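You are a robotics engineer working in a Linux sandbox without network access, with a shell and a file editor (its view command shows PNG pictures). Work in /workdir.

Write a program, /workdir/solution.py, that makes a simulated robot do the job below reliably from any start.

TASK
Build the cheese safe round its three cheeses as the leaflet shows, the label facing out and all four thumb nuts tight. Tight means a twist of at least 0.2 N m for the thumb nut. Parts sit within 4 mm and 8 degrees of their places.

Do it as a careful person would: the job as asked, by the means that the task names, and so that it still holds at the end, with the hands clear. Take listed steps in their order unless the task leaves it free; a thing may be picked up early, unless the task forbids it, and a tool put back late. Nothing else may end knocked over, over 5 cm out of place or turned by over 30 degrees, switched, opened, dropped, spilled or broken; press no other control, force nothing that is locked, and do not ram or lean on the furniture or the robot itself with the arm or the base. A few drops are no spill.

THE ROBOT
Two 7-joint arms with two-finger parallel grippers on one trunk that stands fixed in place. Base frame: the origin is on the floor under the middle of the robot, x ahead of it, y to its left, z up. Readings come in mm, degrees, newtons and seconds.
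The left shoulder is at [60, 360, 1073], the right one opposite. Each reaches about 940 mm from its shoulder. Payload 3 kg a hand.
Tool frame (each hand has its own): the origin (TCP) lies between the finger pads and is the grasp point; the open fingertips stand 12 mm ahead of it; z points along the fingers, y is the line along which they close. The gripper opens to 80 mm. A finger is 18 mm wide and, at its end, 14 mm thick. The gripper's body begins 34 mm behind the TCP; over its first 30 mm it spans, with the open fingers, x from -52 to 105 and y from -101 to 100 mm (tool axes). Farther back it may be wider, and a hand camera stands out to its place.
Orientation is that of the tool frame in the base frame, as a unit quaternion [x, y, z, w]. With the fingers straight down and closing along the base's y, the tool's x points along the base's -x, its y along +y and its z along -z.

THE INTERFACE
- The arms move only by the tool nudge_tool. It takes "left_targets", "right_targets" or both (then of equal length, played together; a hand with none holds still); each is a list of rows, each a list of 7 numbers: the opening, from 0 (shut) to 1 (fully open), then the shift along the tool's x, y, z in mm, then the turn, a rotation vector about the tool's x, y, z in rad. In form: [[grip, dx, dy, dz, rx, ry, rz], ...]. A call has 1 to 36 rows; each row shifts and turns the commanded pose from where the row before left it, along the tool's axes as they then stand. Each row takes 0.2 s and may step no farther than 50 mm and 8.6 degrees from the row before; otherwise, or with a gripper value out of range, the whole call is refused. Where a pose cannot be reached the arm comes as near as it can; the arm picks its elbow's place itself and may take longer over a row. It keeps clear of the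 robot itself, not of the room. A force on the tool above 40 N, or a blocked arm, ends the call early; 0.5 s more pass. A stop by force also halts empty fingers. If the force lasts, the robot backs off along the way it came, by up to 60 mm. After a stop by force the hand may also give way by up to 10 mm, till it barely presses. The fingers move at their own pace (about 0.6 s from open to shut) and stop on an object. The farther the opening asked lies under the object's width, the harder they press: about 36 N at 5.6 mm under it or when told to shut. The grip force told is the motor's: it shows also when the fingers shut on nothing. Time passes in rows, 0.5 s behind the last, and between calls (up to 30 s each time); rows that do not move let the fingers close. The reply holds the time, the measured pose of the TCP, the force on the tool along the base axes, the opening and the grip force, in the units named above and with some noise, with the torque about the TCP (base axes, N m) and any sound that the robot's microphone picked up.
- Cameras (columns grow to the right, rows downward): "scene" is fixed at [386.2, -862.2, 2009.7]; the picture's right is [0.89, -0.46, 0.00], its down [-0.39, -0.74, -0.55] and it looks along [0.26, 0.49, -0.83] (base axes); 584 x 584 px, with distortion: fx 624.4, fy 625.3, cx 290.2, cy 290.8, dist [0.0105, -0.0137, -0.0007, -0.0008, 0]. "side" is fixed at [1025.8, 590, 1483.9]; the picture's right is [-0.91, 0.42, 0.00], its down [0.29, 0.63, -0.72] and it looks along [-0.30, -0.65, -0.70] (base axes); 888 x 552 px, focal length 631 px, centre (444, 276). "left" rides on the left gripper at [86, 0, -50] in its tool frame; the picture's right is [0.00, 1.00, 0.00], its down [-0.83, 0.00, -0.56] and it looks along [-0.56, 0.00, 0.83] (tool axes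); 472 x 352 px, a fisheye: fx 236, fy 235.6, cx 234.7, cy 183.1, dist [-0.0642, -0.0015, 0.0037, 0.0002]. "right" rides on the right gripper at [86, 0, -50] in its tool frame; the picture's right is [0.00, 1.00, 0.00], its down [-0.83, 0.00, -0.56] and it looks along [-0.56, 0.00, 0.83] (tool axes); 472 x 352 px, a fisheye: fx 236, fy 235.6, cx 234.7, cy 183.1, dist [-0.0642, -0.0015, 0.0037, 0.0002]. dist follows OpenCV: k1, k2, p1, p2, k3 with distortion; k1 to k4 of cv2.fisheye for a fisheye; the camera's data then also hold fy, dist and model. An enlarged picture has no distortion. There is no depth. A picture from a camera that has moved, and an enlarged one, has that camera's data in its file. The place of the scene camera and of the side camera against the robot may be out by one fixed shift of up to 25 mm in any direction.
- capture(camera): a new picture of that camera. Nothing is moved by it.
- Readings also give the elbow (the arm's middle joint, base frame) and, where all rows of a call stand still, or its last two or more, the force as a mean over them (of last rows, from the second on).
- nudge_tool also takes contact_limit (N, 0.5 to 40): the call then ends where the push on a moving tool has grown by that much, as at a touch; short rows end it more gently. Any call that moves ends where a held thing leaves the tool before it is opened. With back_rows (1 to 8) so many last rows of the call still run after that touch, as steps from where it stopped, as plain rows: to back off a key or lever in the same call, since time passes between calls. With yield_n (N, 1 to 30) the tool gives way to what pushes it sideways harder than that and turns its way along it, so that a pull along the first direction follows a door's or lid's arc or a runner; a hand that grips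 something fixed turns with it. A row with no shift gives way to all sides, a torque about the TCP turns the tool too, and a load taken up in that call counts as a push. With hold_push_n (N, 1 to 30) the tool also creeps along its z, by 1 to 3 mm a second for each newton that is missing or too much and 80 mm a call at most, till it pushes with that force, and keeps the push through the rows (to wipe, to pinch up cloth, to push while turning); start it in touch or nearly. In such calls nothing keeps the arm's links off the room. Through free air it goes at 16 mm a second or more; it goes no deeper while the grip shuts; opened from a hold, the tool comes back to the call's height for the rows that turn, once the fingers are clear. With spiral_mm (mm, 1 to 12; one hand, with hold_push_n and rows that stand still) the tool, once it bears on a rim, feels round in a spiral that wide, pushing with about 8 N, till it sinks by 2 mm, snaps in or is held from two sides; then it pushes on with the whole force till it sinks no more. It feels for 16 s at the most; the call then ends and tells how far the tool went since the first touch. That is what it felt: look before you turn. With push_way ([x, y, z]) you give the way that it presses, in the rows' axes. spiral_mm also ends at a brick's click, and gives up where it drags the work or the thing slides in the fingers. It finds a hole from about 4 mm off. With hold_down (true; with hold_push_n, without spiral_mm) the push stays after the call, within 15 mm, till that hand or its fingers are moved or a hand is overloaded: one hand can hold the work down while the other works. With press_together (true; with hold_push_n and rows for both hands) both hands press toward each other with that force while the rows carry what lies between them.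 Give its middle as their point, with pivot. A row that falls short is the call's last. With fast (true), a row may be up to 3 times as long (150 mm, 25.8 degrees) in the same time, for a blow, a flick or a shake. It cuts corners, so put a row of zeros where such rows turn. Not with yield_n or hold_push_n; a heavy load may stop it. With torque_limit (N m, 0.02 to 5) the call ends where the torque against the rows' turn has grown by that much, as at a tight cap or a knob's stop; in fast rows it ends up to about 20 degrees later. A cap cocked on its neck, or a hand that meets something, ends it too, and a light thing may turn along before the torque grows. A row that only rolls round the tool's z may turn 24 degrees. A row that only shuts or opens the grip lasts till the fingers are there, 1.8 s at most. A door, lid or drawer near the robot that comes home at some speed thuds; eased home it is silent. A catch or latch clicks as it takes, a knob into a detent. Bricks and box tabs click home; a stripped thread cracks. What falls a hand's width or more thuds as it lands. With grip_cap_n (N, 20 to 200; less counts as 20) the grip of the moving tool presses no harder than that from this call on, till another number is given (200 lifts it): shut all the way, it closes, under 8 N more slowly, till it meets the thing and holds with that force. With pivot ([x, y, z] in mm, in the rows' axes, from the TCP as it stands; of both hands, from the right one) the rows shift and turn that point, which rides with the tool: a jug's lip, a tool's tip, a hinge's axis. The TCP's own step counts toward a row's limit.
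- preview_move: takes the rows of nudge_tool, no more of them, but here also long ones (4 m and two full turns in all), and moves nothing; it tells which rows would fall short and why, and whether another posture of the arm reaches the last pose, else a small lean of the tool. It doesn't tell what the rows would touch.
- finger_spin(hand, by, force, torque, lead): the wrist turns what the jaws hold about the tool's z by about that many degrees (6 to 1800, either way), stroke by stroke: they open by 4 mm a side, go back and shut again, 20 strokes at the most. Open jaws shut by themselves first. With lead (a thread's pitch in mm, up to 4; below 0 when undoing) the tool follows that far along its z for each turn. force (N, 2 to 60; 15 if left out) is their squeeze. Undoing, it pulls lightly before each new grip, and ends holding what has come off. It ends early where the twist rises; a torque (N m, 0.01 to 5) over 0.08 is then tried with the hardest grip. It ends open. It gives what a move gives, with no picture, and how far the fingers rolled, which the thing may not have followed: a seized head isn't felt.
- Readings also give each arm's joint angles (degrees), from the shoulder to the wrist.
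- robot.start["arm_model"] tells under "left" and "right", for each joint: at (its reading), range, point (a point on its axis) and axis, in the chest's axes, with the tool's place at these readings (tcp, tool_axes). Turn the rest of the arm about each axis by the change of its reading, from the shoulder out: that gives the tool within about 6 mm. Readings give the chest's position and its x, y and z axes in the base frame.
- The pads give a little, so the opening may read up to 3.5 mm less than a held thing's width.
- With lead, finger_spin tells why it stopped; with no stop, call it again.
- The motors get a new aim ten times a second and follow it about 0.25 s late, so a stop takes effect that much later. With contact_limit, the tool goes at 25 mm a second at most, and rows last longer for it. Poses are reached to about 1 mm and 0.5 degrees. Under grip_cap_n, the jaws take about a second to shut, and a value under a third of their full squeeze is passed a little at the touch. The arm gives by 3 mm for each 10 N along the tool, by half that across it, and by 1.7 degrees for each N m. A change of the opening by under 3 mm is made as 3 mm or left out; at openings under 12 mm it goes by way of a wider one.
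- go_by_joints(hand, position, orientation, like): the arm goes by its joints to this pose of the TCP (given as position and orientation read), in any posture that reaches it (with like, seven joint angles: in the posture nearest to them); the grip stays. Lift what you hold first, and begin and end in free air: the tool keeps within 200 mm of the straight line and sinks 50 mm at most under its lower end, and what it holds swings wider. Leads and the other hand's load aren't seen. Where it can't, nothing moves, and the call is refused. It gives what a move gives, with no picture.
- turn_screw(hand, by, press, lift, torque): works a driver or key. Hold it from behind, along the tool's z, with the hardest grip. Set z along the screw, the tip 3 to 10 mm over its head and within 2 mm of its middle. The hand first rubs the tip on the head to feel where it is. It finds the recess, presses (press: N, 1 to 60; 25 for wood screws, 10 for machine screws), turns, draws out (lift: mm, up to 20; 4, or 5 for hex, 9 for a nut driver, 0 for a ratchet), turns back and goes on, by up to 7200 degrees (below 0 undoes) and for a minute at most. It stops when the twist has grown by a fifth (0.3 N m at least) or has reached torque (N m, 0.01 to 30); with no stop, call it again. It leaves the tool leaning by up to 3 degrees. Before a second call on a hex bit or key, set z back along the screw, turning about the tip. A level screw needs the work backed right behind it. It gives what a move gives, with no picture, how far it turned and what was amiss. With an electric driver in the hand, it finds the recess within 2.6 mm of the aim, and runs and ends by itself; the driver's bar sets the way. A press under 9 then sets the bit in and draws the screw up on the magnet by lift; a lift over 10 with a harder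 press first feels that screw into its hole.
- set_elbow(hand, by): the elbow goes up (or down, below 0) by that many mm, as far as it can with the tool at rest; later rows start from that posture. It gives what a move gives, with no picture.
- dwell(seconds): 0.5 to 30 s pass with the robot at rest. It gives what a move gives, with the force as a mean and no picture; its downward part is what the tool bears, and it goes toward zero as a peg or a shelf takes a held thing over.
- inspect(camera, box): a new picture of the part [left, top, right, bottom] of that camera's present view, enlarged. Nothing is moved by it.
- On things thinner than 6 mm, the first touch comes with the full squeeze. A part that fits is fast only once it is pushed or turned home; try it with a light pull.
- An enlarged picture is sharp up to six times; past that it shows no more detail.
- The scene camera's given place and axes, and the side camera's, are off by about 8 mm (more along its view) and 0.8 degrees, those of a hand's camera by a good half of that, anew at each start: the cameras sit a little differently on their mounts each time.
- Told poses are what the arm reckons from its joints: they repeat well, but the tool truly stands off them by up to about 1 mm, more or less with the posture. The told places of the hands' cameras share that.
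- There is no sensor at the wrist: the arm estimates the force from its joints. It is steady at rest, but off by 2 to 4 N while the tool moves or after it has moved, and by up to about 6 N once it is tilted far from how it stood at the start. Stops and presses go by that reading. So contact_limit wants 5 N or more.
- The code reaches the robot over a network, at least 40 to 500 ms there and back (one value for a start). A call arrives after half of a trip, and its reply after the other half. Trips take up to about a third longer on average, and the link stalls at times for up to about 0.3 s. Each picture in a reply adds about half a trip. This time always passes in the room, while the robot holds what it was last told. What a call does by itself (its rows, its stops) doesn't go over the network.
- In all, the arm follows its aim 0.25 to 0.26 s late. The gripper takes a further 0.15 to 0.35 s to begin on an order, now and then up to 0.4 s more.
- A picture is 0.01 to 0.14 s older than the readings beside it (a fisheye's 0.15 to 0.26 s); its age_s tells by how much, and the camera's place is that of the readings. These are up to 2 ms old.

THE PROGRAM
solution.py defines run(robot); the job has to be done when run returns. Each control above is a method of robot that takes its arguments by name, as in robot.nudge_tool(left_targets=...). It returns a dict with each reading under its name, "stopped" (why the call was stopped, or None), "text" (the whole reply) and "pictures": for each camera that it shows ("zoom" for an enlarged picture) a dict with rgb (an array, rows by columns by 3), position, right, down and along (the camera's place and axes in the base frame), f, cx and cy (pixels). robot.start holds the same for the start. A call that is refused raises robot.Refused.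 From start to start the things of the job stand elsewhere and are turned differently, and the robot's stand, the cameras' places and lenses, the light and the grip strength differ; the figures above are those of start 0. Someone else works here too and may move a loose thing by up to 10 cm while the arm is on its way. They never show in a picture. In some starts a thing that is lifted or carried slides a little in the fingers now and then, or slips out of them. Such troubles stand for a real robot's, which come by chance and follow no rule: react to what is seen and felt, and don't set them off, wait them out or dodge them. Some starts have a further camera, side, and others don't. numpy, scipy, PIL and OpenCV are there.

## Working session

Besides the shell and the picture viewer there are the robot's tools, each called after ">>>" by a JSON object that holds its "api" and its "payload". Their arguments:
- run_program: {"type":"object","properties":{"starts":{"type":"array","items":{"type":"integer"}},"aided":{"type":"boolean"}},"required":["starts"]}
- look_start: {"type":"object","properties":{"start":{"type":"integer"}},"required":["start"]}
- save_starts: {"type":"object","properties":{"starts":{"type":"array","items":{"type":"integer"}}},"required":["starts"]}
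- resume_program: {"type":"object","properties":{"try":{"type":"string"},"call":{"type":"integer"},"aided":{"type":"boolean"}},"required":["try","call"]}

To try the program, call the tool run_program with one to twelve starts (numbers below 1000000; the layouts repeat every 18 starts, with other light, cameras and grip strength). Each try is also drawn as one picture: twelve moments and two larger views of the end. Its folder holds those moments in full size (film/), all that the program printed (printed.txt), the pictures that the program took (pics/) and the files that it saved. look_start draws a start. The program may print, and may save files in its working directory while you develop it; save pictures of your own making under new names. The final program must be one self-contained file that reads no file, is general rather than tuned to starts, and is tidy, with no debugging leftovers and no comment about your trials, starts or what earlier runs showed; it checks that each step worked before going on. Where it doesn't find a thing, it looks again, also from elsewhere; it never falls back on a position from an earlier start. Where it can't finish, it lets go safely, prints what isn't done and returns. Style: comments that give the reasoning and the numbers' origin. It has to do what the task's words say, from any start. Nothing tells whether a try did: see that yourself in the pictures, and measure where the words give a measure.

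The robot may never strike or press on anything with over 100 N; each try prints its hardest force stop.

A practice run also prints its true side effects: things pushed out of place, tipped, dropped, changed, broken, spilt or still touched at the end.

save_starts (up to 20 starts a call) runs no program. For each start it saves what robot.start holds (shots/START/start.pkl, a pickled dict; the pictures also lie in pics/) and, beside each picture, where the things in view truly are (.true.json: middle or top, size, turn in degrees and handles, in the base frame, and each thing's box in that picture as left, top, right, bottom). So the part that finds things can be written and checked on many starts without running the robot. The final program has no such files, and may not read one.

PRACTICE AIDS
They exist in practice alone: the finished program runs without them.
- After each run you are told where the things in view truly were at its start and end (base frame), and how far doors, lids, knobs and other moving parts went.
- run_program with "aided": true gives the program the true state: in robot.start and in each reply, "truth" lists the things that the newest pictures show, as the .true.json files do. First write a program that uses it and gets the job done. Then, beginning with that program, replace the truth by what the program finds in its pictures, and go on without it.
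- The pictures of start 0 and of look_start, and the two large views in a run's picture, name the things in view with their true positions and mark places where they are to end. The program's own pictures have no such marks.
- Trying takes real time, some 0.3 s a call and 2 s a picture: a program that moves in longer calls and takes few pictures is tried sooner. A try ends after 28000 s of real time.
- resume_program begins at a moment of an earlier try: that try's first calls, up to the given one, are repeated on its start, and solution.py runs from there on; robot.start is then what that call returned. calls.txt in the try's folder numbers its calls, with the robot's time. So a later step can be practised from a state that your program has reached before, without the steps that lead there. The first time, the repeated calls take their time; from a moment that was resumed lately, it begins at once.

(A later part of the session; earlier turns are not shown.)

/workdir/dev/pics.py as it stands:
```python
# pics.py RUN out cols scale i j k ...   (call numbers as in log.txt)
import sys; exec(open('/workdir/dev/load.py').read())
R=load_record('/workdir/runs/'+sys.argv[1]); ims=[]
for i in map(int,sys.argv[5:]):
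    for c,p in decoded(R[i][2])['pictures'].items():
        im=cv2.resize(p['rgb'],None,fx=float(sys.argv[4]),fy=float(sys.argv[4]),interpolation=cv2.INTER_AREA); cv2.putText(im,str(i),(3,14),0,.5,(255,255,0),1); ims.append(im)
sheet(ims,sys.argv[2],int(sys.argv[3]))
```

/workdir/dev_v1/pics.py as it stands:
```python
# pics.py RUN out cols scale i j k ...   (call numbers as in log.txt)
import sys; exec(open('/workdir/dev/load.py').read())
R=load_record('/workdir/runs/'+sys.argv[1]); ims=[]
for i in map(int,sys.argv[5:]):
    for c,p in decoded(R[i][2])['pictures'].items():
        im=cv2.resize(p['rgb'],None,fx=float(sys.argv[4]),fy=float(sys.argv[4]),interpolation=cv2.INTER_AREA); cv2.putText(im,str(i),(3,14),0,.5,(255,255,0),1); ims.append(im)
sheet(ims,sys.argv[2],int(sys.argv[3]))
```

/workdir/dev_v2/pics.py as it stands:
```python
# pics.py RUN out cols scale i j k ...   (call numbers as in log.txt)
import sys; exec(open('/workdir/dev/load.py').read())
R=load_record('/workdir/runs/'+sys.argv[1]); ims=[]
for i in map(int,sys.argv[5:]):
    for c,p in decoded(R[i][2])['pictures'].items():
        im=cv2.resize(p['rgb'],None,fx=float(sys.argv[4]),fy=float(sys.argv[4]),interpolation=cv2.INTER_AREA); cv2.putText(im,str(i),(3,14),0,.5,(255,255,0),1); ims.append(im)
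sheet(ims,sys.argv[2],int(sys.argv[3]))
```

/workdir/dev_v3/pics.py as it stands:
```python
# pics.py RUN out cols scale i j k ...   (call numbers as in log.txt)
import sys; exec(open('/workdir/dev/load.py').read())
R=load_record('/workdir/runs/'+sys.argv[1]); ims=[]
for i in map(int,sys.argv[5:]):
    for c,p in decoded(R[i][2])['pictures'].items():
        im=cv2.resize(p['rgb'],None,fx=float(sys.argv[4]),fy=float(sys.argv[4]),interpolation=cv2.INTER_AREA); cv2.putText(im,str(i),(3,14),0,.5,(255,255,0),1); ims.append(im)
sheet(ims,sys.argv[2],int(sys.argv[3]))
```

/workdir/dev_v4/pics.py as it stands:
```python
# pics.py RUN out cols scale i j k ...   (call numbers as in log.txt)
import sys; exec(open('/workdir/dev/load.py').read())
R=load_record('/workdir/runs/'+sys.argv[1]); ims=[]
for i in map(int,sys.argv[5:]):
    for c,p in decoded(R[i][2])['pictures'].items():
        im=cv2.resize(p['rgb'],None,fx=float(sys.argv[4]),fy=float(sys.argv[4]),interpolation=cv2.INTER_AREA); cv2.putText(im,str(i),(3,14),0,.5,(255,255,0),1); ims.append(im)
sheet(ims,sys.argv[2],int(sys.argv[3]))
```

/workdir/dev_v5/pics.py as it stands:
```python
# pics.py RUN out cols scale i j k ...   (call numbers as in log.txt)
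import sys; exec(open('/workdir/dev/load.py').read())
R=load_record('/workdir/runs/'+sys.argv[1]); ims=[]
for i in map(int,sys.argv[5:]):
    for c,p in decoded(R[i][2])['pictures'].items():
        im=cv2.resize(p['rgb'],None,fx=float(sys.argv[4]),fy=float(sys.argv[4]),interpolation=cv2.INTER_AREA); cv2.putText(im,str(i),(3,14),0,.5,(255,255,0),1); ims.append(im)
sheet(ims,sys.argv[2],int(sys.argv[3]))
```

```bash
cd /workdir; dev/lg 020_start52 15 16 170 | sed -n 18,100p | grep -v "make_out wide" | head -70
```

```text
[543 912] play l1 [760.5 35.4 863.6 90.53 -45.26 0.22] w19.3 g0.1 F[ 0.6 -0.8 -3.6] 
[544 913] play l3 [759.8 66.9 896.2 90.38 -45.15 0.07] w19.3 g0.1 F[ 1.3 -2.5 -3.5] 
[546 919] play r28 [ 653.3 -483.7 1036.8 270.08 0.16 -0.16] w6.4 g43.1 F[1.2 1.6 1.5] l14 [ 640.8 470. 1020.4 179.77 -0.23 -0. ] w19.3 g0.0 F[ 0.2 -2.4 -1.4] 
[546 919] INJECT regrip
[546 919] PRINT Starting the step again: askew (injected).
[547 920] play l2 [ 640.8 470.1 1020.4 179.77 -0.23 -0. ] w19.3 g0.0 F[ 0.3 -2.5 -1.6] r2 [ 653.4 -483.6 1036.7 270.08 0.16 -0.16] w6.4 g43.3 F[1.2 1.6 1.5] 
[549 925] play r20 [ 726. -269.1 874.8 240.26 -0.06 -0.1 ] w6.4 g42.5 F[0.1 1.3 2. ] 
[550 928] STOP
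[550 928] play r14 [ 727.4 -269.1 855.1 240.26 -0.06 -0.1 ] w6.4 g43.3 F[1. 1.5 2.5] CL7 
[551 930] play r1 [ 727.5 -269.1 855. 240.26 -0.06 -0.1 ] w19.3 g0.0 F[1.2 1.5 2.4] 
[552 931] play r2 [ 727.5 -269.7 899.9 240.26 -0.06 -0.1 ] w19.3 g0.1 F[0. 1.7 1.7] 
[553 931] fit labelled panel sup 0.50 d [ 2.02 2.84 -0.05 0.11 -0.03 0.35] at [ 748.55 -226.83 739.95 60.35 0.11]
[554 932] play r2 [ 726.6 -266.5 900.5 240.26 -0.06 -0.1 ] w19.3 g0.1 F[-0.1 -0.1 1.8] 
[555 932] fit labelled panel sup 0.21 d [-4.71 -1.93 -0.01 -0.01 0. -0.65] at [ 747.9 -231.88 739.94 59.7 0.01]
[555 932] PRINT Starting the step again: the labelled panel isn't where it was.
[556 933] play l2 [ 640.8 470.2 1020.4 179.77 -0.23 -0. ] w19.3 g0.1 F[ 1.4 -2.1 -2.4] r2 [ 726.5 -266.7 900.3 240.26 -0.06 -0.1 ] w19.3 g0.1 F[-0.1 -0.1 1.8] 
[557 936] play r13 [ 793.7 -246.2 1009.3 335.87 -0.09 -0.14] w79.8 g0.1 F[-0.3 0.2 1.4] 
[559 940] play r14 [ 720.9 -269.3 1008.9 235.95 -0.21 -0.15] w79.8 g0.2 F[1.3 2. 1.3] 
[561 943] play r14 [ 712.7 -191.7 1009.5 135.95 -0.11 -0.04] w79.8 g0.1 F[-0.2 0. 0.2] 
[563 946] play r4 [ 663. -159.1 895.1 139.76 -0.22 -0.08] w79.8 g0.0 F[ 0.5 -0.2 1.9] 
[565 950] play r14 [ 676.7 -233.9 895. 239.9 0.1 -0.06] w79.8 g0.0 F[0.5 1.7 1.3] 
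[567 953] play r14 [ 748.9 -207.7 894.4 339.72 -0.3 -0.29] w79.8 g0.2 F[0.2 0.6 1. ] 
[568 953] make_out close labelled panel sup 0.82 middle [ 701.68 -190.4 757.96] yaw -113 tilt 82 up [0.07 0.99 0.14]
[568 953] PRINT Starting the step again: a nut lies in the way.
[569 984] play l2 [ 640.8 470.1 1020.4 179.77 -0.23 -0. ] w19.3 g0.1 F[ 0.2 -1.4 -3.9] r2 [ 748.8 -207.7 894.5 339.6 -0.3 -0.29] w79.8 g0.1 F[0.2 0.5 1.1] 
[570 986] play r8 [ 715.1 -472.2 1008.9 317.8 0.2 0.44] w79.8 g0.0 F[1.2 2.7 1. ] 
[572 990] play r14 [ 637.9 -469. 1010.3 217.92 -0.15 -0.07] w79.8 g0.1 F[2.4 1.9 0.2] 
[574 994] play r14 [ 653.5 -393.6 1009.8 117.74 -0.1 -0.06] w79.8 g0.2 F[-0.1 0.9 2.8] 
[576 1001] play r3 [ 654.3 -393.2 953.6 117.9 -0. 0. ] w79.8 g0.0 F[0.5 1.1 2.7] 
[578 1005] play r14 [ 638.7 -468.9 953.6 218.07 -0.04 -0.11] w79.8 g0.0 F[-0.8 1.2 2.7] 
[580 1008] play r14 [ 715.5 -471.1 953.5 317.91 -0.21 -0.08] w79.8 g0.2 F[-0.2 0.9 1.6] 
[581 1008] make_out close base sup 0.74 middle [ 677.45 -437.76 822.97] yaw -90 tilt 0 up [ 0. -0. 1.]
[581 1008] PRINT Starting the step again: a nut lies in the way.
[582 1039] play l2 [ 640. 470.2 1019.9 179.77 -0.23 -0. ] w19.3 g0.1 F[ 1.7 -1.9 -2.3] r2 [ 715.5 -471. 953.5 317.8 -0.21 -0.08] w79.8 g0.0 F[0. 1. 1.6] 
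[582 1039] PRINT Starting the step again: a nut lies in the way.
[583 1070] play l2 [ 640. 470.2 1019.9 179.77 -0.23 -0. ] w19.3 g0.1 F[ 1.8 -1.8 -2.4] r2 [ 715.5 -471. 953.5 317.8 -0.21 -0.08] w79.8 g0.2 F[0. 1.1 1.6] 
[583 1070] PRINT Starting the step again: a nut lies in the way.
[584 1101] play l2 [ 640. 470.2 1019.9 179.77 -0.23 -0. ] w19.3 g0.0 F[ 1.8 -1.6 -2.2] r2 [ 715.5 -471. 953.5 317.8 -0.21 -0.08] w79.8 g0.0 F[0.1 1.1 1.4] 
[585 1102] play r3 [ 713.9 -471.3 1010.4 317.69 0.25 -0.02] w79.8 g0.1 F[1. 0.8 1.4] 
[587 1106] play r14 [ 637.6 -468.2 1009.9 217.92 -0.11 0.04] w79.8 g0.1 F[1.6 1.6 2.2] 
[589 1109] play r14 [ 654.3 -393.1 1009.9 117.74 0.06 -0.1 ] w79.8 g0.0 F[1.3 2.4 1.4] 
[591 1115] play r3 [ 654.6 -393.6 953.5 117.9 0.06 -0.1 ] w79.8 g0.1 F[-0.1 2.6 1.5] 
[593 1118] play r14 [ 637.7 -468.5 953.9 218.07 0.25 0.03] w79.8 g0.1 F[0.7 2.9 0.8] 
[595 1122] play r14 [ 714.6 -471.7 953.4 317.8 -0.13 -0.3 ] w79.8 g0.1 F[-1.4 1.7 1. ] 
[596 1122] make_out close base sup 0.72 middle [ 677.75 -437.6 823.26] yaw -90 tilt 0 up [ 0. -0. 1.]
[597 1131] play r19 [ 630. -539.1 1020.4 179.66 -0.34 -0.12] w79.8 g0.1 F[0. 2.6 1.8] 
[598 1133] PRINT Starting the step again: a nut lies in the way.
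[599 1164] play l2 [ 640.1 470.1 1019.9 179.77 -0.23 -0. ] w19.3 g0.1 F[ 1.7 -0.1 -1.5] r2 [ 630.2 -540. 1060.2 179.77 0.23 -0.11] w79.8 g0.1 F[-1.9 0.6 0.9] 
[599 1164] PRINT Starting the step again: a nut lies in the way.
[599 1164] EXC Traceback (most recent call last):
[599 1164] PRINT 
[600 1195] play l2 [ 640.1 470.1 1019.9 179.77 -0.23 -0. ] w19.3 g0.1 F[ 1.7 -0.1 -1.5] r2 [ 630.2 -540. 1060.2 179.77 0.23 -0.11] w79.8 g0.0 F[-1.9 0.5 1. ] 
[601 1196] play l2 [ 640.1 470.1 1019.9 179.77 -0.23 -0. ] w19.3 g0.1 F[ 1.6 0. -1.4] 
[602 1197] play r2 [ 630. -540. 1019.7 180.34 -0.23 0.12] w79.8 g0.1 F[1.3 0.2 2. ] 
```

```bash
cd /workdir; dev/lg 020_start43 12 13 170 | sed -n '17,400p' | grep -v "make_out wide" | grep -v "w79.8\|w79.9 g0.[01] F[^l]*$" | awk '/fit nut|hold nut/{print; n=0; next} /play/{n++; if(n<=0||$0~/w25|w24|w38|w37/) next} {print}' | head -60
```

```text
[236 432] play l1 [780.4 -63.9 863. 89.91 -45.08 -0.21] w19.3 g0.1 F[-0.3 2.7 0.1] 
[237 434] play l3 [780.2 -32. 894.5 89.91 -45.08 -0.21] w19.3 g0.1 F[ 0.3 2.6 -0.8] 
[239 440] play r25 [ 787.2 -493.2 1033.8 268.38 -0.08 -0.08] w6.5 g41.5 F[ 0.6 0.4 -1. ] l17 [ 641.5 469.9 1021.6 179.66 0. -0.11] w19.3 g0.1 F[-1.6 0.8 1.3] 
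[239 440] INJECT lean long panel 1
[240 441] play r1 [ 787.1 -492.9 1033.7 268.3 0.02 3.81] w6.5 g42.1 F[ 1.3 0.5 -0.4] 
[241 443] play r3 [ 787. -493.2 1033.7 268.3 0.02 3.81] w30.4 g0.1 F[ 1. 0.7 -0.6] thud
[241 443] PRINT Starting the step again: the held thing left the tool (injected).
[242 444] play l2 [ 641.5 469.9 1021.6 179.66 0. -0.11] w19.3 g0.0 F[-1.1 0.5 0.7] r2 [ 787. -493.2 1033.6 268.3 0.02 3.81] w30.4 g0.1 F[ 1. 0.8 -0.6] 
[243 445] play r1 [ 787. -493.2 1033.6 268.3 0.02 3.81] w19.3 g0.1 F[ 1. 0.8 -0.6] 
[244 448] play r10 [ 786.4 -494. 1079. 268.3 0.02 3.81] w19.3 g0.0 F[ 0.4 -0.1 -0.5] CL12 
[245 450] play r8 [ 803.7 -477.5 1069.8 318.31 0.25 -0.03] w79.6 g0.0 F[ 1.2 0.9 -0.3] 
[247 454] play r14 [ 752.9 -479.3 1070. 217.92 -0.22 0.07] w79.6 g0.1 F[ 1.4 0.2 -0.8] 
[249 458] play r14 [ 768. -404.5 1070.2 118.31 0.22 -0.14] w79.6 g0.0 F[ 1.1 -0.8 0. ] 
[251 462] play r2 [ 775.8 -426.6 1054.4 116.66 -0.02 0.26] w79.6 g0.0 F[1.3 0.4 0.4] 
[253 466] play r15 [ 757.4 -500.3 1075.2 216.25 0.11 -0.04] w79.6 g0.0 F[ 1.6 0.6 -0.9] 
[255 470] play r14 [ 800.2 -499.2 1075.1 316.42 0.19 -0.17] w79.6 g0.0 F[ 1.8 0.5 -0.5] 
[256 470] make_out close long panel sup 0.95 middle [ 798.36 -470.69 759.13] yaw -63 tilt 82 up [-0.08 0.99 0.14]
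[258 481] play r8 [ 879.6 -515.4 797.6 326.48 19.97 -0. ] w3.4 g0.0 F[0.1 0.6 0.1] 
[259 484] play r8 [ 879. -516.2 771.6 326.47 20.08 0.03] w3.4 g0.0 F[ 0. 0.8 -0.5] CL7 
[260 487] STOP
[260 487] play r19 [ 880.1 -516.6 764.5 326.97 19.97 -0.09] w3.4 g0.2 F[ 0. 0.7 -0.1] CL7 
[261 488] play r2 [ 889.9 -508.4 763.5 326.98 20.22 -0.13] w3.9 g1.8 F[-4. -2.1 12.8] {'hold_push_n': 12, 'push_way': [-0.3415473513193383, -0.001440587759805989, 0.93986
[262 490] play r2 [ 889. -507.3 795. 326.97 20.08 -0.05] w3.4 g0.0 F[ 0.1 1. -0.9] 
[263 491] play l2 [ 641.5 469.9 1021.6 179.66 0. -0.11] w19.3 g0.0 F[-1.6 -1. 1.9] r2 [ 889.2 -507.1 795.3 326.97 20.08 -0.05] w3.4 g0.1 F[ 0.4 1.2 -0.7] 
[276 514] make_out close long panel sup 0.87 middle [ 807.48 -464.63 757.55] yaw -62 tilt 83 up [-0.07 0.99 0.13]
[278 523] play r7 [ 853.7 -439.6 803.2 357.78 20.28 0.05] w3.8 g0.0 F[ 0.3 0.5 -0.1] 
[279 525] play r8 [ 853.2 -441.2 775.6 357.66 20.17 0.07] w3.8 g0.1 F[-0.5 0.6 0.3] CL7 
[280 529] STOP
[280 529] play r18 [ 853.9 -440.7 767.4 357.87 19.93 -0.44] w3.8 g0.4 F[-0.7 1.4 1.8] CL7 
[281 531] stopped nudge_tool stopped in row 7 (right hand): the arm was blocked (forearm on something outside); the commanded pose is now t
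[281 531] play r17 [ 896.5 -422.8 764.3 358.09 20.04 -0.36] w3.8 g0.1 F[ 0.5 1.7 -0.4] {'hold_push_n': 12, 'push_way': [-0.34088374156975454, -0.007211932470086871, 0.940
[282 533] play r2 [ 896.6 -422.1 803.8 358.06 20.04 -0.24] w3.8 g0.0 F[0.6 0.8 0.4] 
[283 534] play l2 [ 641.5 469.9 1021.5 179.66 0. -0.11] w19.3 g0.0 F[-0.2 -0.2 0.8] r2 [ 896.6 -422.2 803.5 358.06 20.04 -0.24] w3.8 g0.0 F[0.6 0.9 0.1] 
[285 536] play r7 [ 821.1 -470. 1009.1 318.78 0.15 -0.07] w80.0 g0.0 F[ 0.8 -0.4 -0.9] 
[287 540] play r14 [ 811.2 -478.3 1009.2 218.54 0.03 -0.25] w80.0 g0.0 F[ 1.6 0.6 -0.6] 
[289 544] play r14 [ 826. -403. 1009.5 118.82 0.06 -0.1 ] w80.0 g0.0 F[ 1.6 0.4 -0.1] 
[291 548] play r4 [ 844.5 -404.6 893.9 118.82 0.06 -0.1 ] w80.0 g0.0 F[ 0.6 0.1 -0.8] 
[293 552] play r14 [ 829.4 -479.9 896. 218.79 -0. 0. ] w80.0 g0.0 F[ 1.9 -0.1 -0.2] 
[295 556] play r14 [ 838.1 -471.2 896.5 319.14 0.25 -0.03] w80.0 g0.0 F[ 0.4 -0.2 -0.3] 
[296 556] make_out close long panel sup 0.86 middle [ 868.72 -448.49 754.84] yaw 113 tilt 90 up [ 0.12 0.99 -0. ]
[297 564] play r9 [ 821. -469. 806.1 352.43 0.02 -0.23] w3.3 g0.0 F[1.5 1.3 0.7] 
[298 567] play r8 [ 820.8 -469.2 779.6 353. 0.01 -0.11] w3.3 g0.1 F[1.8 0.8 0.7] CL7 
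[299 570] STOP
[299 570] play r19 [ 821.4 -469.3 771.2 353. 0.01 -0.11] w3.3 g0.0 F[ 1. -0.1 0.4] CL7 
[300 576] play r23 [ 833.5 -251.6 758.6 352.78 0.23 0.01] w3.1 g0.1 F[ 0.1 -2.9 13. ] {'hold_push_n': 12, 'push_way': [-0.00012203343716178233, -0.0019965470538927665, 0.
[301 577] play r2 [ 831.6 -249.4 789.3 352.89 -0.01 0.11] w3.3 g0.0 F[ 0.4 1.1 -1.2] 
[302 578] play l2 [ 641.5 470.1 1021.6 179.66 0. -0.11] w19.3 g0.0 F[-0.4 -2. 1.2] r2 [ 831.6 -249.3 790.4 352.89 -0.01 0.11] w3.3 g0.0 F[ 0.2 1.5 -0.6] 
[303 580] play r6 [ 825.5 -265.4 1007.5 333.87 -0.06 -0.25] w80.0 g0.1 F[ 0.4 0.7 -0.5] 
[305 584] play r14 [ 826.8 -275. 1008.4 233.75 -0.26 0. ] w80.0 g0.0 F[ 2. -0.3 0.3] 
[307 588] play r14 [ 815.3 -201.3 1009.5 133.99 -0.26 0.02] w80.0 g0.0 F[ 1.2 0.1 -0.1] 
[309 593] play r4 [ 831.3 -224.8 894.3 132.35 0.36 0.03] w80.0 g0.0 F[ 0.8 0.1 -0.8] 
[311 597] play r14 [ 840.9 -299.6 894.4 232.1 0.05 0.1 ] w80.0 g0.1 F[1.2 0.8 0. ] 
[313 601] play r14 [ 843. -290.2 894.2 331.87 0.03 -0.11] w80.0 g0.1 F[ 0.1 0.9 -0.8] 
[314 601] make_out close long panel sup 0.95 middle [ 878.72 -259.49 743.95] yaw -73 tilt 90 up [-0. 1. 0.]
[316 609] fit nut sup 0.95 d [ 1.43 0.57 0.11 0. 0. -0. ] at [584.92 -21.56 740.02 0. 0. ]
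[319 614] play r1 [585.2 -21.4 755. 239.84 0.21 0.14] w23.6 g41.8 F[ 1.5 0.8 -0.3] 
[320 615] play r1 [585.3 -21.9 769.1 239.84 0.21 0.14] w23.6 g41.5 F[ 1.6 1.1 -1.2] 
[322 619] play r14 [640. 160.2 776. 210.27 0.3 -0.2 ] w23.6 g42.3 F[ 0.8 0.6 -0.3] 
[323 619] hold nut sup 0.88 d(tool) [ 0. -0.12 -0.02 -0. 0. -0. ] at [ 0.22 -0.12 14.96 -0. -0.21 -0. ]
[324 621] play r1 [640.8 160.2 760.9 209.91 -0.14 -0.08] w23.6 g42.3 F[ 1.6 0.9 -0.9] 
```

View /workdir/runs/020_start43/film.png

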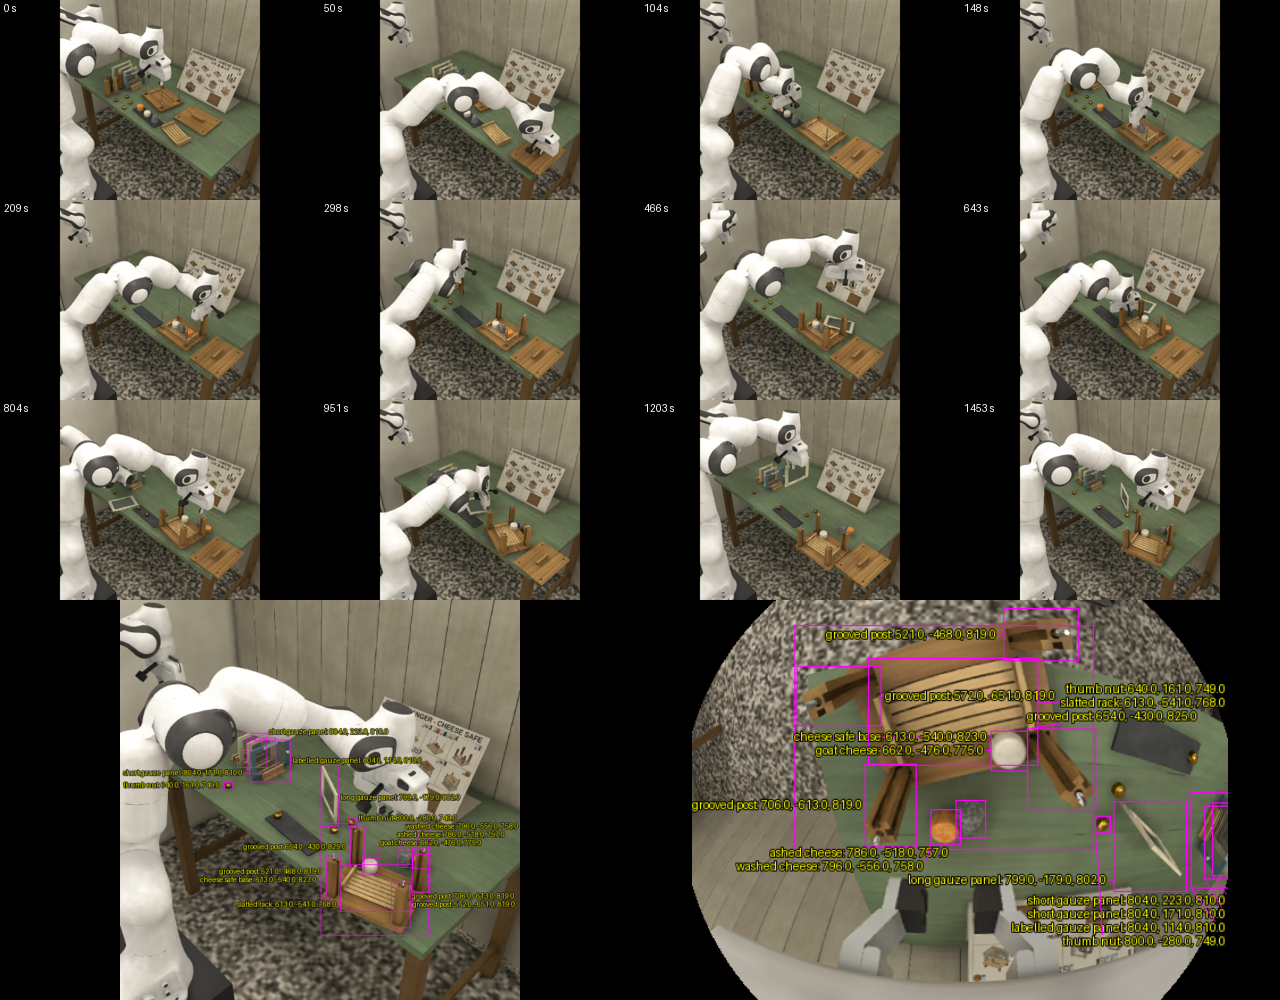

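```bash
cd /workdir; grep -n "stopped nudge\|PRINT\|hold_push" runs/020_start43/log.txt | grep -v "as much as" | sed 's/ M\[[^]]*\]//g; s/  */ /g' | cut -c1-200; grep -n "def hand_boxes" -B3 -A22 dev/shapes.py; grep -n "def nearest_box" -B12 -A10 dev/*.py | grep -v "^dev/x" | cut -d- -f3- | head -40
```

```text
251:[241 443] PRINT Starting the step again: the held thing left the tool (injected).
267:[261 488] play r2 [ 889.9 -508.4 763.5 326.98 20.22 -0.13] w3.9 g1.8 F[-4. -2.1 12.8] {'hold_push_n': 12, 'push_way': [-0.3415473513193383, -0.001440587759805989, 0.9398634642934318]} 
282:[281 531] stopped nudge_tool stopped in row 7 (right hand): the arm was blocked (forearm on something outside); the commanded pose is now t
283:[281 531] play r17 [ 896.5 -422.8 764.3 358.09 20.04 -0.36] w3.8 g0.1 F[ 0.5 1.7 -0.4] {'hold_push_n': 12, 'push_way': [-0.34088374156975454, -0.007211932470086871, 0.9400777961229864]} 
298:[300 576] play r23 [ 833.5 -251.6 758.6 352.78 0.23 0.01] w3.1 g0.1 F[ 0.1 -2.9 13. ] {'hold_push_n': 12, 'push_way': [-0.00012203343716178233, -0.0019965470538927665, 0.9999979994518496]} 
366:[375 705] play r45 [620.3 -26.8 758.7 256.6 -0.48 -0.06] w79.0 g0.1 F[ 5.9 0.3 12.7] {'hold_push_n': 12, 'push_way': [0.0, -0.0, 1.0]} 
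383:[396 768] play l4 [658.9 61.3 758.5 248.91 -0.09 0.06] w79.5 g0.2 F[ 4.3 -0.1 11.9] {'hold_push_n': 12, 'push_way': [0.0, -0.0, 0.9999999999999998]} 
413:[437 849] stopped nudge_tool stopped in row 15 (right hand): the force on the tool passed its limit at 40 N (the readings are from after th
415:[437 849] PRINT Starting the step again: stopped in row 15 (right hand): the force on the tool passed its limit at 40 N (the readings are from after the stop); the commanded pose is now the measur
461:[488 953] play r6 [ 816.8 -130.7 758.8 354.04 0.23 0.01] w80.0 g0.0 F[-0.6 -4.4 11.9] {'hold_push_n': 12, 'push_way': [-0.0, -0.0, 1.0]} 
503:[535 1056] play r37 [605.8 35.6 758.7 342.64 0.11 0.02] w79.6 g0.0 F[ 1.3 -0.1 15.3] {'hold_push_n': 12, 'push_way': [-0.0028226012140585943, 0.0001860396264404319, 0.9999959991478184]} 
535:[579 1154] stopped nudge_tool stopped in row 16 (right hand): the force on the tool passed its limit at 40 N (the readings are from after th
537:[579 1154] PRINT Starting the step again: stopped in row 16 (right hand): the force on the tool passed its limit at 40 N (the readings are from after the stop); the commanded pose is now the measu
609:[630 1400] PRINT 
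260-        return level, np.abs(apply(inverse(level) @ self.pose, self.shape.hull)).max(0)[:2]
261-
262-
263:def hand_boxes(opening):
264-    """The gripper in its tool frame: body, flange, the wrist on whichever side it may be, a box
265-    on the body's back, the camera on its stalk; last, three boxes for each finger."""
266-    boxes = [block(24, 102, -48, -34), block(35, 104, -160, -48), block(46, 46, -170, -95), block(110, 110, -290, -170),
267-             ((-52, -17, -100), (-24, 17, -40)), ((24, -6, -105), (85, 6, -56)), ((74, -13, -80), (110, 13, -39))]
268-    for side in (-1, 1):
269-        boxes.append(block(9, 7, -6, 12, (0, side * (opening / 2 + 7))))
270-        boxes.append(block(10.5, 10, -20, -6, (0, side * (opening / 2 + 11))))
271-        boxes.append(block(10.5, 13, -34, -20, (0, side * (opening / 2 + 14))))
272-    return np.array(boxes, float)
273-
274-
275-@cache
276-def hand_skin(opening):
277-    return skin_of(hand_boxes(opening), spacing=10.0)

def corners(low, high):
    return np.array([[x, y, z] for x in (low[0], high[0]) for y in (low[1], high[1])
                     for z in (low[2], high[2])], float)


def box_distances(points, boxes):
    """From each point to the nearest of the boxes; below 0 inside it."""
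    outside = np.maximum(boxes[:, 0] - points[:, None], points[:, None] - boxes[:, 1])
    return (np.linalg.norm(np.maximum(outside, 0), axis=2) + np.minimum(outside.max(2), 0)).min(1)


dev/geo.py:91:def nearest_box(points, boxes, most):
    """The least of those distances, `most` at most."""
    near = ((points > boxes[:, 0].min(0) - most) & (points < boxes[:, 1].max(0) + most)).all(1)
    return box_distances(points[near], boxes).min(initial=most)
```

```bash
cd /workdir; python3 dev/pics.py 020_start43 /tmp/a.png 5 0.6 275 286 290 304 308 2>&1 | tail -1; grep -h "stopped nudge" runs/020_start31/log.txt | grep -v "as much as" | cut -c1-220; grep -n "40 N" -B6 -A4 runs/020_start31/log.txt | sed 's/ M\[[^]]*\]//g; s/  */ /g' | cut -c1-170 | head -24
```

```text
[193 344] stopped nudge_tool stopped in row 14 (left hand): the held thing left the tool; the commanded pose is now the measured one
[334 605] stopped nudge_tool stopped in row 14 (right hand): the held thing left the tool; the commanded pose is now the measured one
[355 656] stopped nudge_tool stopped in row 5 (right hand): the force on the tool passed its limit at 40 N (the readings are from after the
347-[350 639] play r14 [ 798. -304.1 915.4 331.76 0.14 -0.08] w79.5 g0.0 F[-1.5 0.9 0.6] 
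348-[351 639] make_out close short panel sup 0.84 middle [ 752.89 -279.37 754.27] yaw 7 tilt 81 up [-0.02 0.99 0.16]
349-[352 649] play r11 [ 746.7 -228.2 797.4 276.65 0.08 -0.09] w79.5 g0.0 F[ 0.2 -0.2 -1.2] 
350-[353 651] play r8 [ 746.6 -227.9 770. 276.65 -0.01 -0.16] w79.5 g0.1 F[-1.1 0.4 0.6] {'contact_limit': 7.0} 
351-[354 654] stopped nudge_tool stopped in row 14 (right hand): the force on the tool changed by as much as was asked; the commanded pose now 
352-[354 654] play r18 [ 747.3 -228.1 761.2 276.65 0.08 -0.09] w79.5 g0.2 F[-0.8 -0.1 1. ] {'contact_limit': 7.0} 
353:[355 656] stopped nudge_tool stopped in row 5 (right hand): the force on the tool passed its limit at 40 N (the readings are from after the
354-[355 656] play r5 [ 746.6 -221.4 758.5 270.97 0. 0.16] w79.5 g0.1 F[ 0. -1.8 2.1] {'hold_push_n': 12, 'push_way': [-0.001329687523431994, -0.001493648992486766, 0.999
355-[356 657] play r2 [ 746.7 -221.8 798.2 270.81 0.08 0.08] w79.5 g0.1 F[-0.3 0.1 -0.6] 
356-[357 658] play l2 [ 642. 470.7 1020.5 179.88 -0.23 -0.34] w19.5 g0.0 F[ 0.5 -0.1 0.6] r2 [ 746.8 -221.6 798.2 270.81 -0.08 0.08] w79.5 g0.0 F[-0.8 0.1 -0.4] 
357-[358 662] play r14 [ 791.8 -297.8 1010.3 331.87 0.06 0.25] w79.5 g0.1 F[ 0.2 -1.5 -0.2] 
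```

View /tmp/a.png

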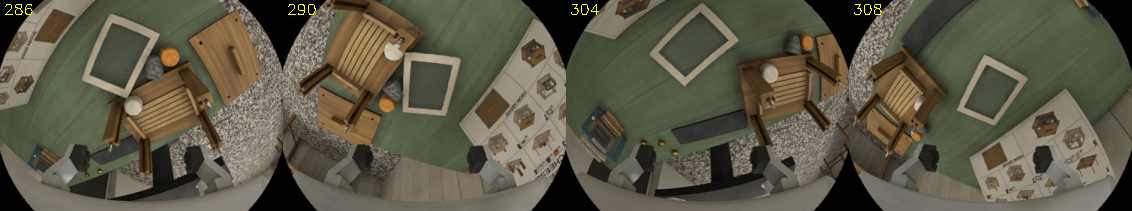

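```bash
cd /workdir; dev/lg 020_start51 13 14 150 | grep -v "make_out wide\|w79.[0-9] g" | head -34; for s in 38 40; do dev/lg 020_start$s 19 20 150 | grep -v "w79.[0-9] g" | grep "fit nut\|make_out\|PRINT" | head -8; done;  dev/lg 020_start40 13 14 150 | grep -B9 -A12 PRINT
```

```text
[252 408] ===== 13 short panel
[253 412] play r20 [ 629.5 -539.8 1019.2 180. -0.23 0.11] w19.4 g0.0 F[ 1.1 -0.3 0.2] 
[256 416] play l8 [744.3 232.8 898.6 157.18 -34.66 0.5 ] w19.4 g0.1 F[-0.5 -0.5 2.2] r2 [ 630.2 -540. 1019.8 180.11 -0.23 -0.23] w19.4 g0.1 F[ 1. -0.5
[257 416] fit short panel sup 0.30 d [-7.78 -4.9 0.02 0. -0. 1.8 ] at [826.14 202.76 747.31 158.73 0. ]
[257 416] PRINT Starting the step again: the short panel isn't where it was.
[258 418] play l2 [744.3 232.9 898.6 156.87 -34.89 -0.14] w19.4 g0.0 F[-0.4 -0.9 2.3] r2 [ 630.3 -539.9 1019.7 180.11 -0.23 -0.23] w19.4 g0.0 F[ 1. -0
[260 421] play l8 [ 640. 470. 1020.3 180. 0.23 0.23] w19.4 g0.2 F[ 0.5 -1.7 0.5] 
[273 448] make_out close short panel sup 0.67 middle [822.93 206.96 809.12] yaw 159 tilt 3 up [-0. 0.05 1. ]
[277 461] play l8 [752.8 237.7 897.7 161.66 -35.07 3.9 ] w18.9 g0.1 F[ 0.5 -1.8 -0.1] 
[278 461] fit short panel sup 0.81 d [-4. 0.25 0.07 0. 0.05 0.1 ] at [825.59 202.18 747.8 159.29 3.06]
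[279 462] play l1 [763.5 233.6 887.8 161.57 -34.97 4.01] w18.9 g0.0 F[ 0.4 -2.2 2.8] 
[280 464] play l8 [780.8 225.2 861.1 161.52 -35.06 3.86] w18.9 g0.1 F[0.7 0.2 4. ] CL7 
[281 465] play l1 [780.7 225.2 861.2 161.52 -35.06 3.86] w6.4 g29.9 F[0.7 0.2 4.2] 
[282 468] play l8 [781. 225.7 893.1 161.66 -34.96 3.92] w6.4 g30.5 F[ 0.7 -0.4 1.1] CL10 
[284 474] play l30 [779.4 -50.4 883.4 89.38 -34.82 -0.62] w6.4 g30.1 F[-0.2 -1.2 1.2] 
[285 476] play l6 [779.6 -49.8 863.8 89.69 -35.13 -0.18] w6.4 g29.9 F[-0.3 -0.9 1.7] CL7 
[286 479] play r10 [ 754.9 -184. 940.3 204.37 0.05 0.22] w19.4 g0.2 F[ 0.5 -1.5 0.6] 
[288 482] play r10 [ 780.5 -119.8 911. 269.84 0.08 0.24] w19.4 g0.1 F[ 0.7 -1.3 0.9] 
[289 482] fit short panel sup 0.80 d [ 4.12 -0.24 -0.05 -0.18 -0.41 -0.09] at [779.98 -95.82 750.2 89.7 0.38]
[290 484] play r1 [ 779.1 -116.1 889.9 269.84 0.16 0.32] w19.4 g0.0 F[0.9 0.4 0.7] 
[291 485] STOP
[291 485] play r6 [ 779.2 -117.2 882.3 269.84 -0.16 0.32] w19.4 g0.0 F[ 1.7 -0.7 -0.3] CL7 
[292 486] play r1 [ 778.8 -115.4 910.3 269.35 -0.16 0.16] w19.4 g0.1 F[ 1.6 -0.8 0. ] 
[292 486] PRINT Starting the step again: the fingers met something on their way round the short panel.
[293 487] play l2 [779.8 -48.9 860.6 89.59 -35.15 -0.21] w6.4 g30.0 F[ 2.1 -1.8 2.3] r2 [ 778.9 -115.2 910.6 269.35 -0.16 0.16] w19.4 g0.1 F[ 0.9 -0.5
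[294 490] play r13 [ 630.5 -540.2 1019.5 179.77 -0.11 0.11] w19.4 g0.0 F[1.1 1.2 1.5] 
[297 493] play l3 [759.7 -93.2 882.8 90.13 -35.38 -0.13] w6.4 g29.8 F[0.6 0.5 1.1] r2 [ 629.5 -540.4 1019.9 180. -0. -0.34] w19.4 g0.1 F[ 1.5 -0.5 0.5
[298 495] play l6 [760.2 -93.2 862.9 90.47 -35.31 0.4 ] w6.4 g29.7 F[0.7 0.1 1.9] CL7 
[299 498] play r9 [ 735.8 -224.2 939.8 205.18 0.06 -0.25] w19.4 g0.0 F[0.5 0.3 1. ] 
[301 501] play r10 [ 760.4 -160. 909.5 270.32 0.08 -0.08] w19.4 g0.0 F[ 2.4 -0.7 1.3] 
[302 501] fit short panel sup 0.82 d [ 0.8 0.55 0.02 -0.07 -0.11 -0.07] at [ 759.43 -138.78 749.46 90.08 0.14]
[303 502] play r1 [ 760.1 -158.7 889.5 270.08 -0.08 0.08] w19.4 g0.0 F[ 1.6 -0.1 0.1] 
[304 504] STOP
[304 504] play r7 [ 760.3 -159.9 880.9 270.08 -0.81 0. ] w19.4 g0.0 F[ 1.1 -1.1 1.5] CL7 
[455 754] fit nut sup 0.16 d [ 1.44 2.93 0. -0. -0. -0. ] at [701.25 73.8 739.83 -0. 0. ]
[455 754] PRINT Starting the step again: the nut isn't where it was.
[465 775] make_out wide nut sup 0.83 middle [611.81 46.63 748.83] yaw 7 tilt 0 up [0. 0. 1.]
[471 786] make_out close nut sup 0.97 middle [612.45 46.08 748.95] yaw 5 tilt 0 up [0. 0. 1.]
[474 796] fit nut sup 0.86 d [-1.5 0.29 0.14 0. -0. -0. ] at [610.95 46.38 740.08 0.06 0. ]
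[460 831] fit nut sup 0.02 d [ 0.14 1.38 0. -0. -0. 0. ] at [716.91 78.26 739.92 0. 0. ]
[460 831] PRINT Starting the step again: the nut isn't where it was.
[470 851] make_out wide nut sup 0.86 middle [661.95 -3.54 748.74] yaw -7 tilt 0 up [-0. -0. 1.]
[477 870] make_out close nut sup 1.00 middle [663.21 -3.87 749.08] yaw -5 tilt 0 up [0. 0. 1.]
[479 876] fit nut sup 0.97 d [-0.35 -0.39 0.08 0. -0. -0. ] at [662.87 -4.26 740.15 -0.12 0. ]
[279 503] play r7 [ 665. -541.7 986.2 174.96 0.14 -0.57] w5.9 g23.6 F[-0.1 1.8 2.4] CL6 
[280 503] moved 0.00
[281 507] STOP
[281 507] play r23 [ 665.4 -541.7 918.8 175.3 0.13 -0.34] w5.9 g24.2 F[-2.8 2.8 -0.1] CL7 
[282 508] play r1 [ 665.6 -541.6 922. 175.3 0.13 -0.34] w5.9 g24.2 F[-1.9 1.9 0.8] 
[283 511] STOP
[283 511] play r10 [ 665.4 -541.7 882.6 175.3 0.22 0.24] w5.9 g24.0 F[-0.3 1. 1.1] CL7 
[284 513] STOP
[284 513] play r6 [ 665.4 -541.9 882.5 175.3 0.22 0.12] w5.9 g23.9 F[-1.7 0.4 0.8] CL6 
[284 513] PRINT Starting the step again: the short panel doesn't reach the base.
[285 514] play l2 [ 640.9 470.1 1020.6 180.11 0.23 0.23] w19.4 g0.0 F[-0.3 -1.3 1.6] r2 [ 665.4 -541.8 882.5 175.3 0.22 0.24] w5.9 g23.8 F[-1.7 0.3 1.
[286 521] play r32 [ 666.2 -542. 1036.9 175.3 0.34 0.13] w5.9 g23.5 F[-1.9 1.7 1.6] CL12 
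[288 527] play r25 [ 770. -256.8 877.7 239.43 0.03 -0.41] w5.9 g23.5 F[-2.5 3.4 1.8] 
[289 530] STOP
[289 530] play r15 [ 770.3 -257.6 861.2 239.9 -0.17 -0.3 ] w5.9 g23.4 F[-0.4 0.7 0.7] CL7 
[290 532] play r1 [ 770.4 -256.7 861.4 239.9 0.34 -0.33] w18.8 g0.2 F[-2.4 0.7 0.2] 
[291 533] play r3 [ 770. -257. 906.6 239.9 0.2 -0.11] w18.8 g0.0 F[-0.7 3.7 1.7] 
[292 533] fit short panel sup 0.87 d [-2.72 0.32 0.29 -0.21 0.02 0.3 ] at [ 781.63 -237.8 740.29 -119.7 0.21]
[293 535] play r2 [ 772.2 -255.3 900.4 239.9 0.2 -0.11] w18.8 g0.1 F[-1.2 1.7 1.1] 
[294 535] fit short panel sup 0.93 d [-0.16 0.34 0.13 0.08 0.02 -0.11] at [ 782. -237.83 740.42 -119.81 0.08]
[295 536] play r1 [ 772.2 -254.4 880.9 240.41 -0.35 0.07] w18.8 g0.1 F[-1. 4.1 0.8] 
[296 538] play r6 [ 772.1 -255.1 855.5 240.41 -0.35 0.07] w18.8 g0.0 F[-0.8 2. 0. ] CL7 
```

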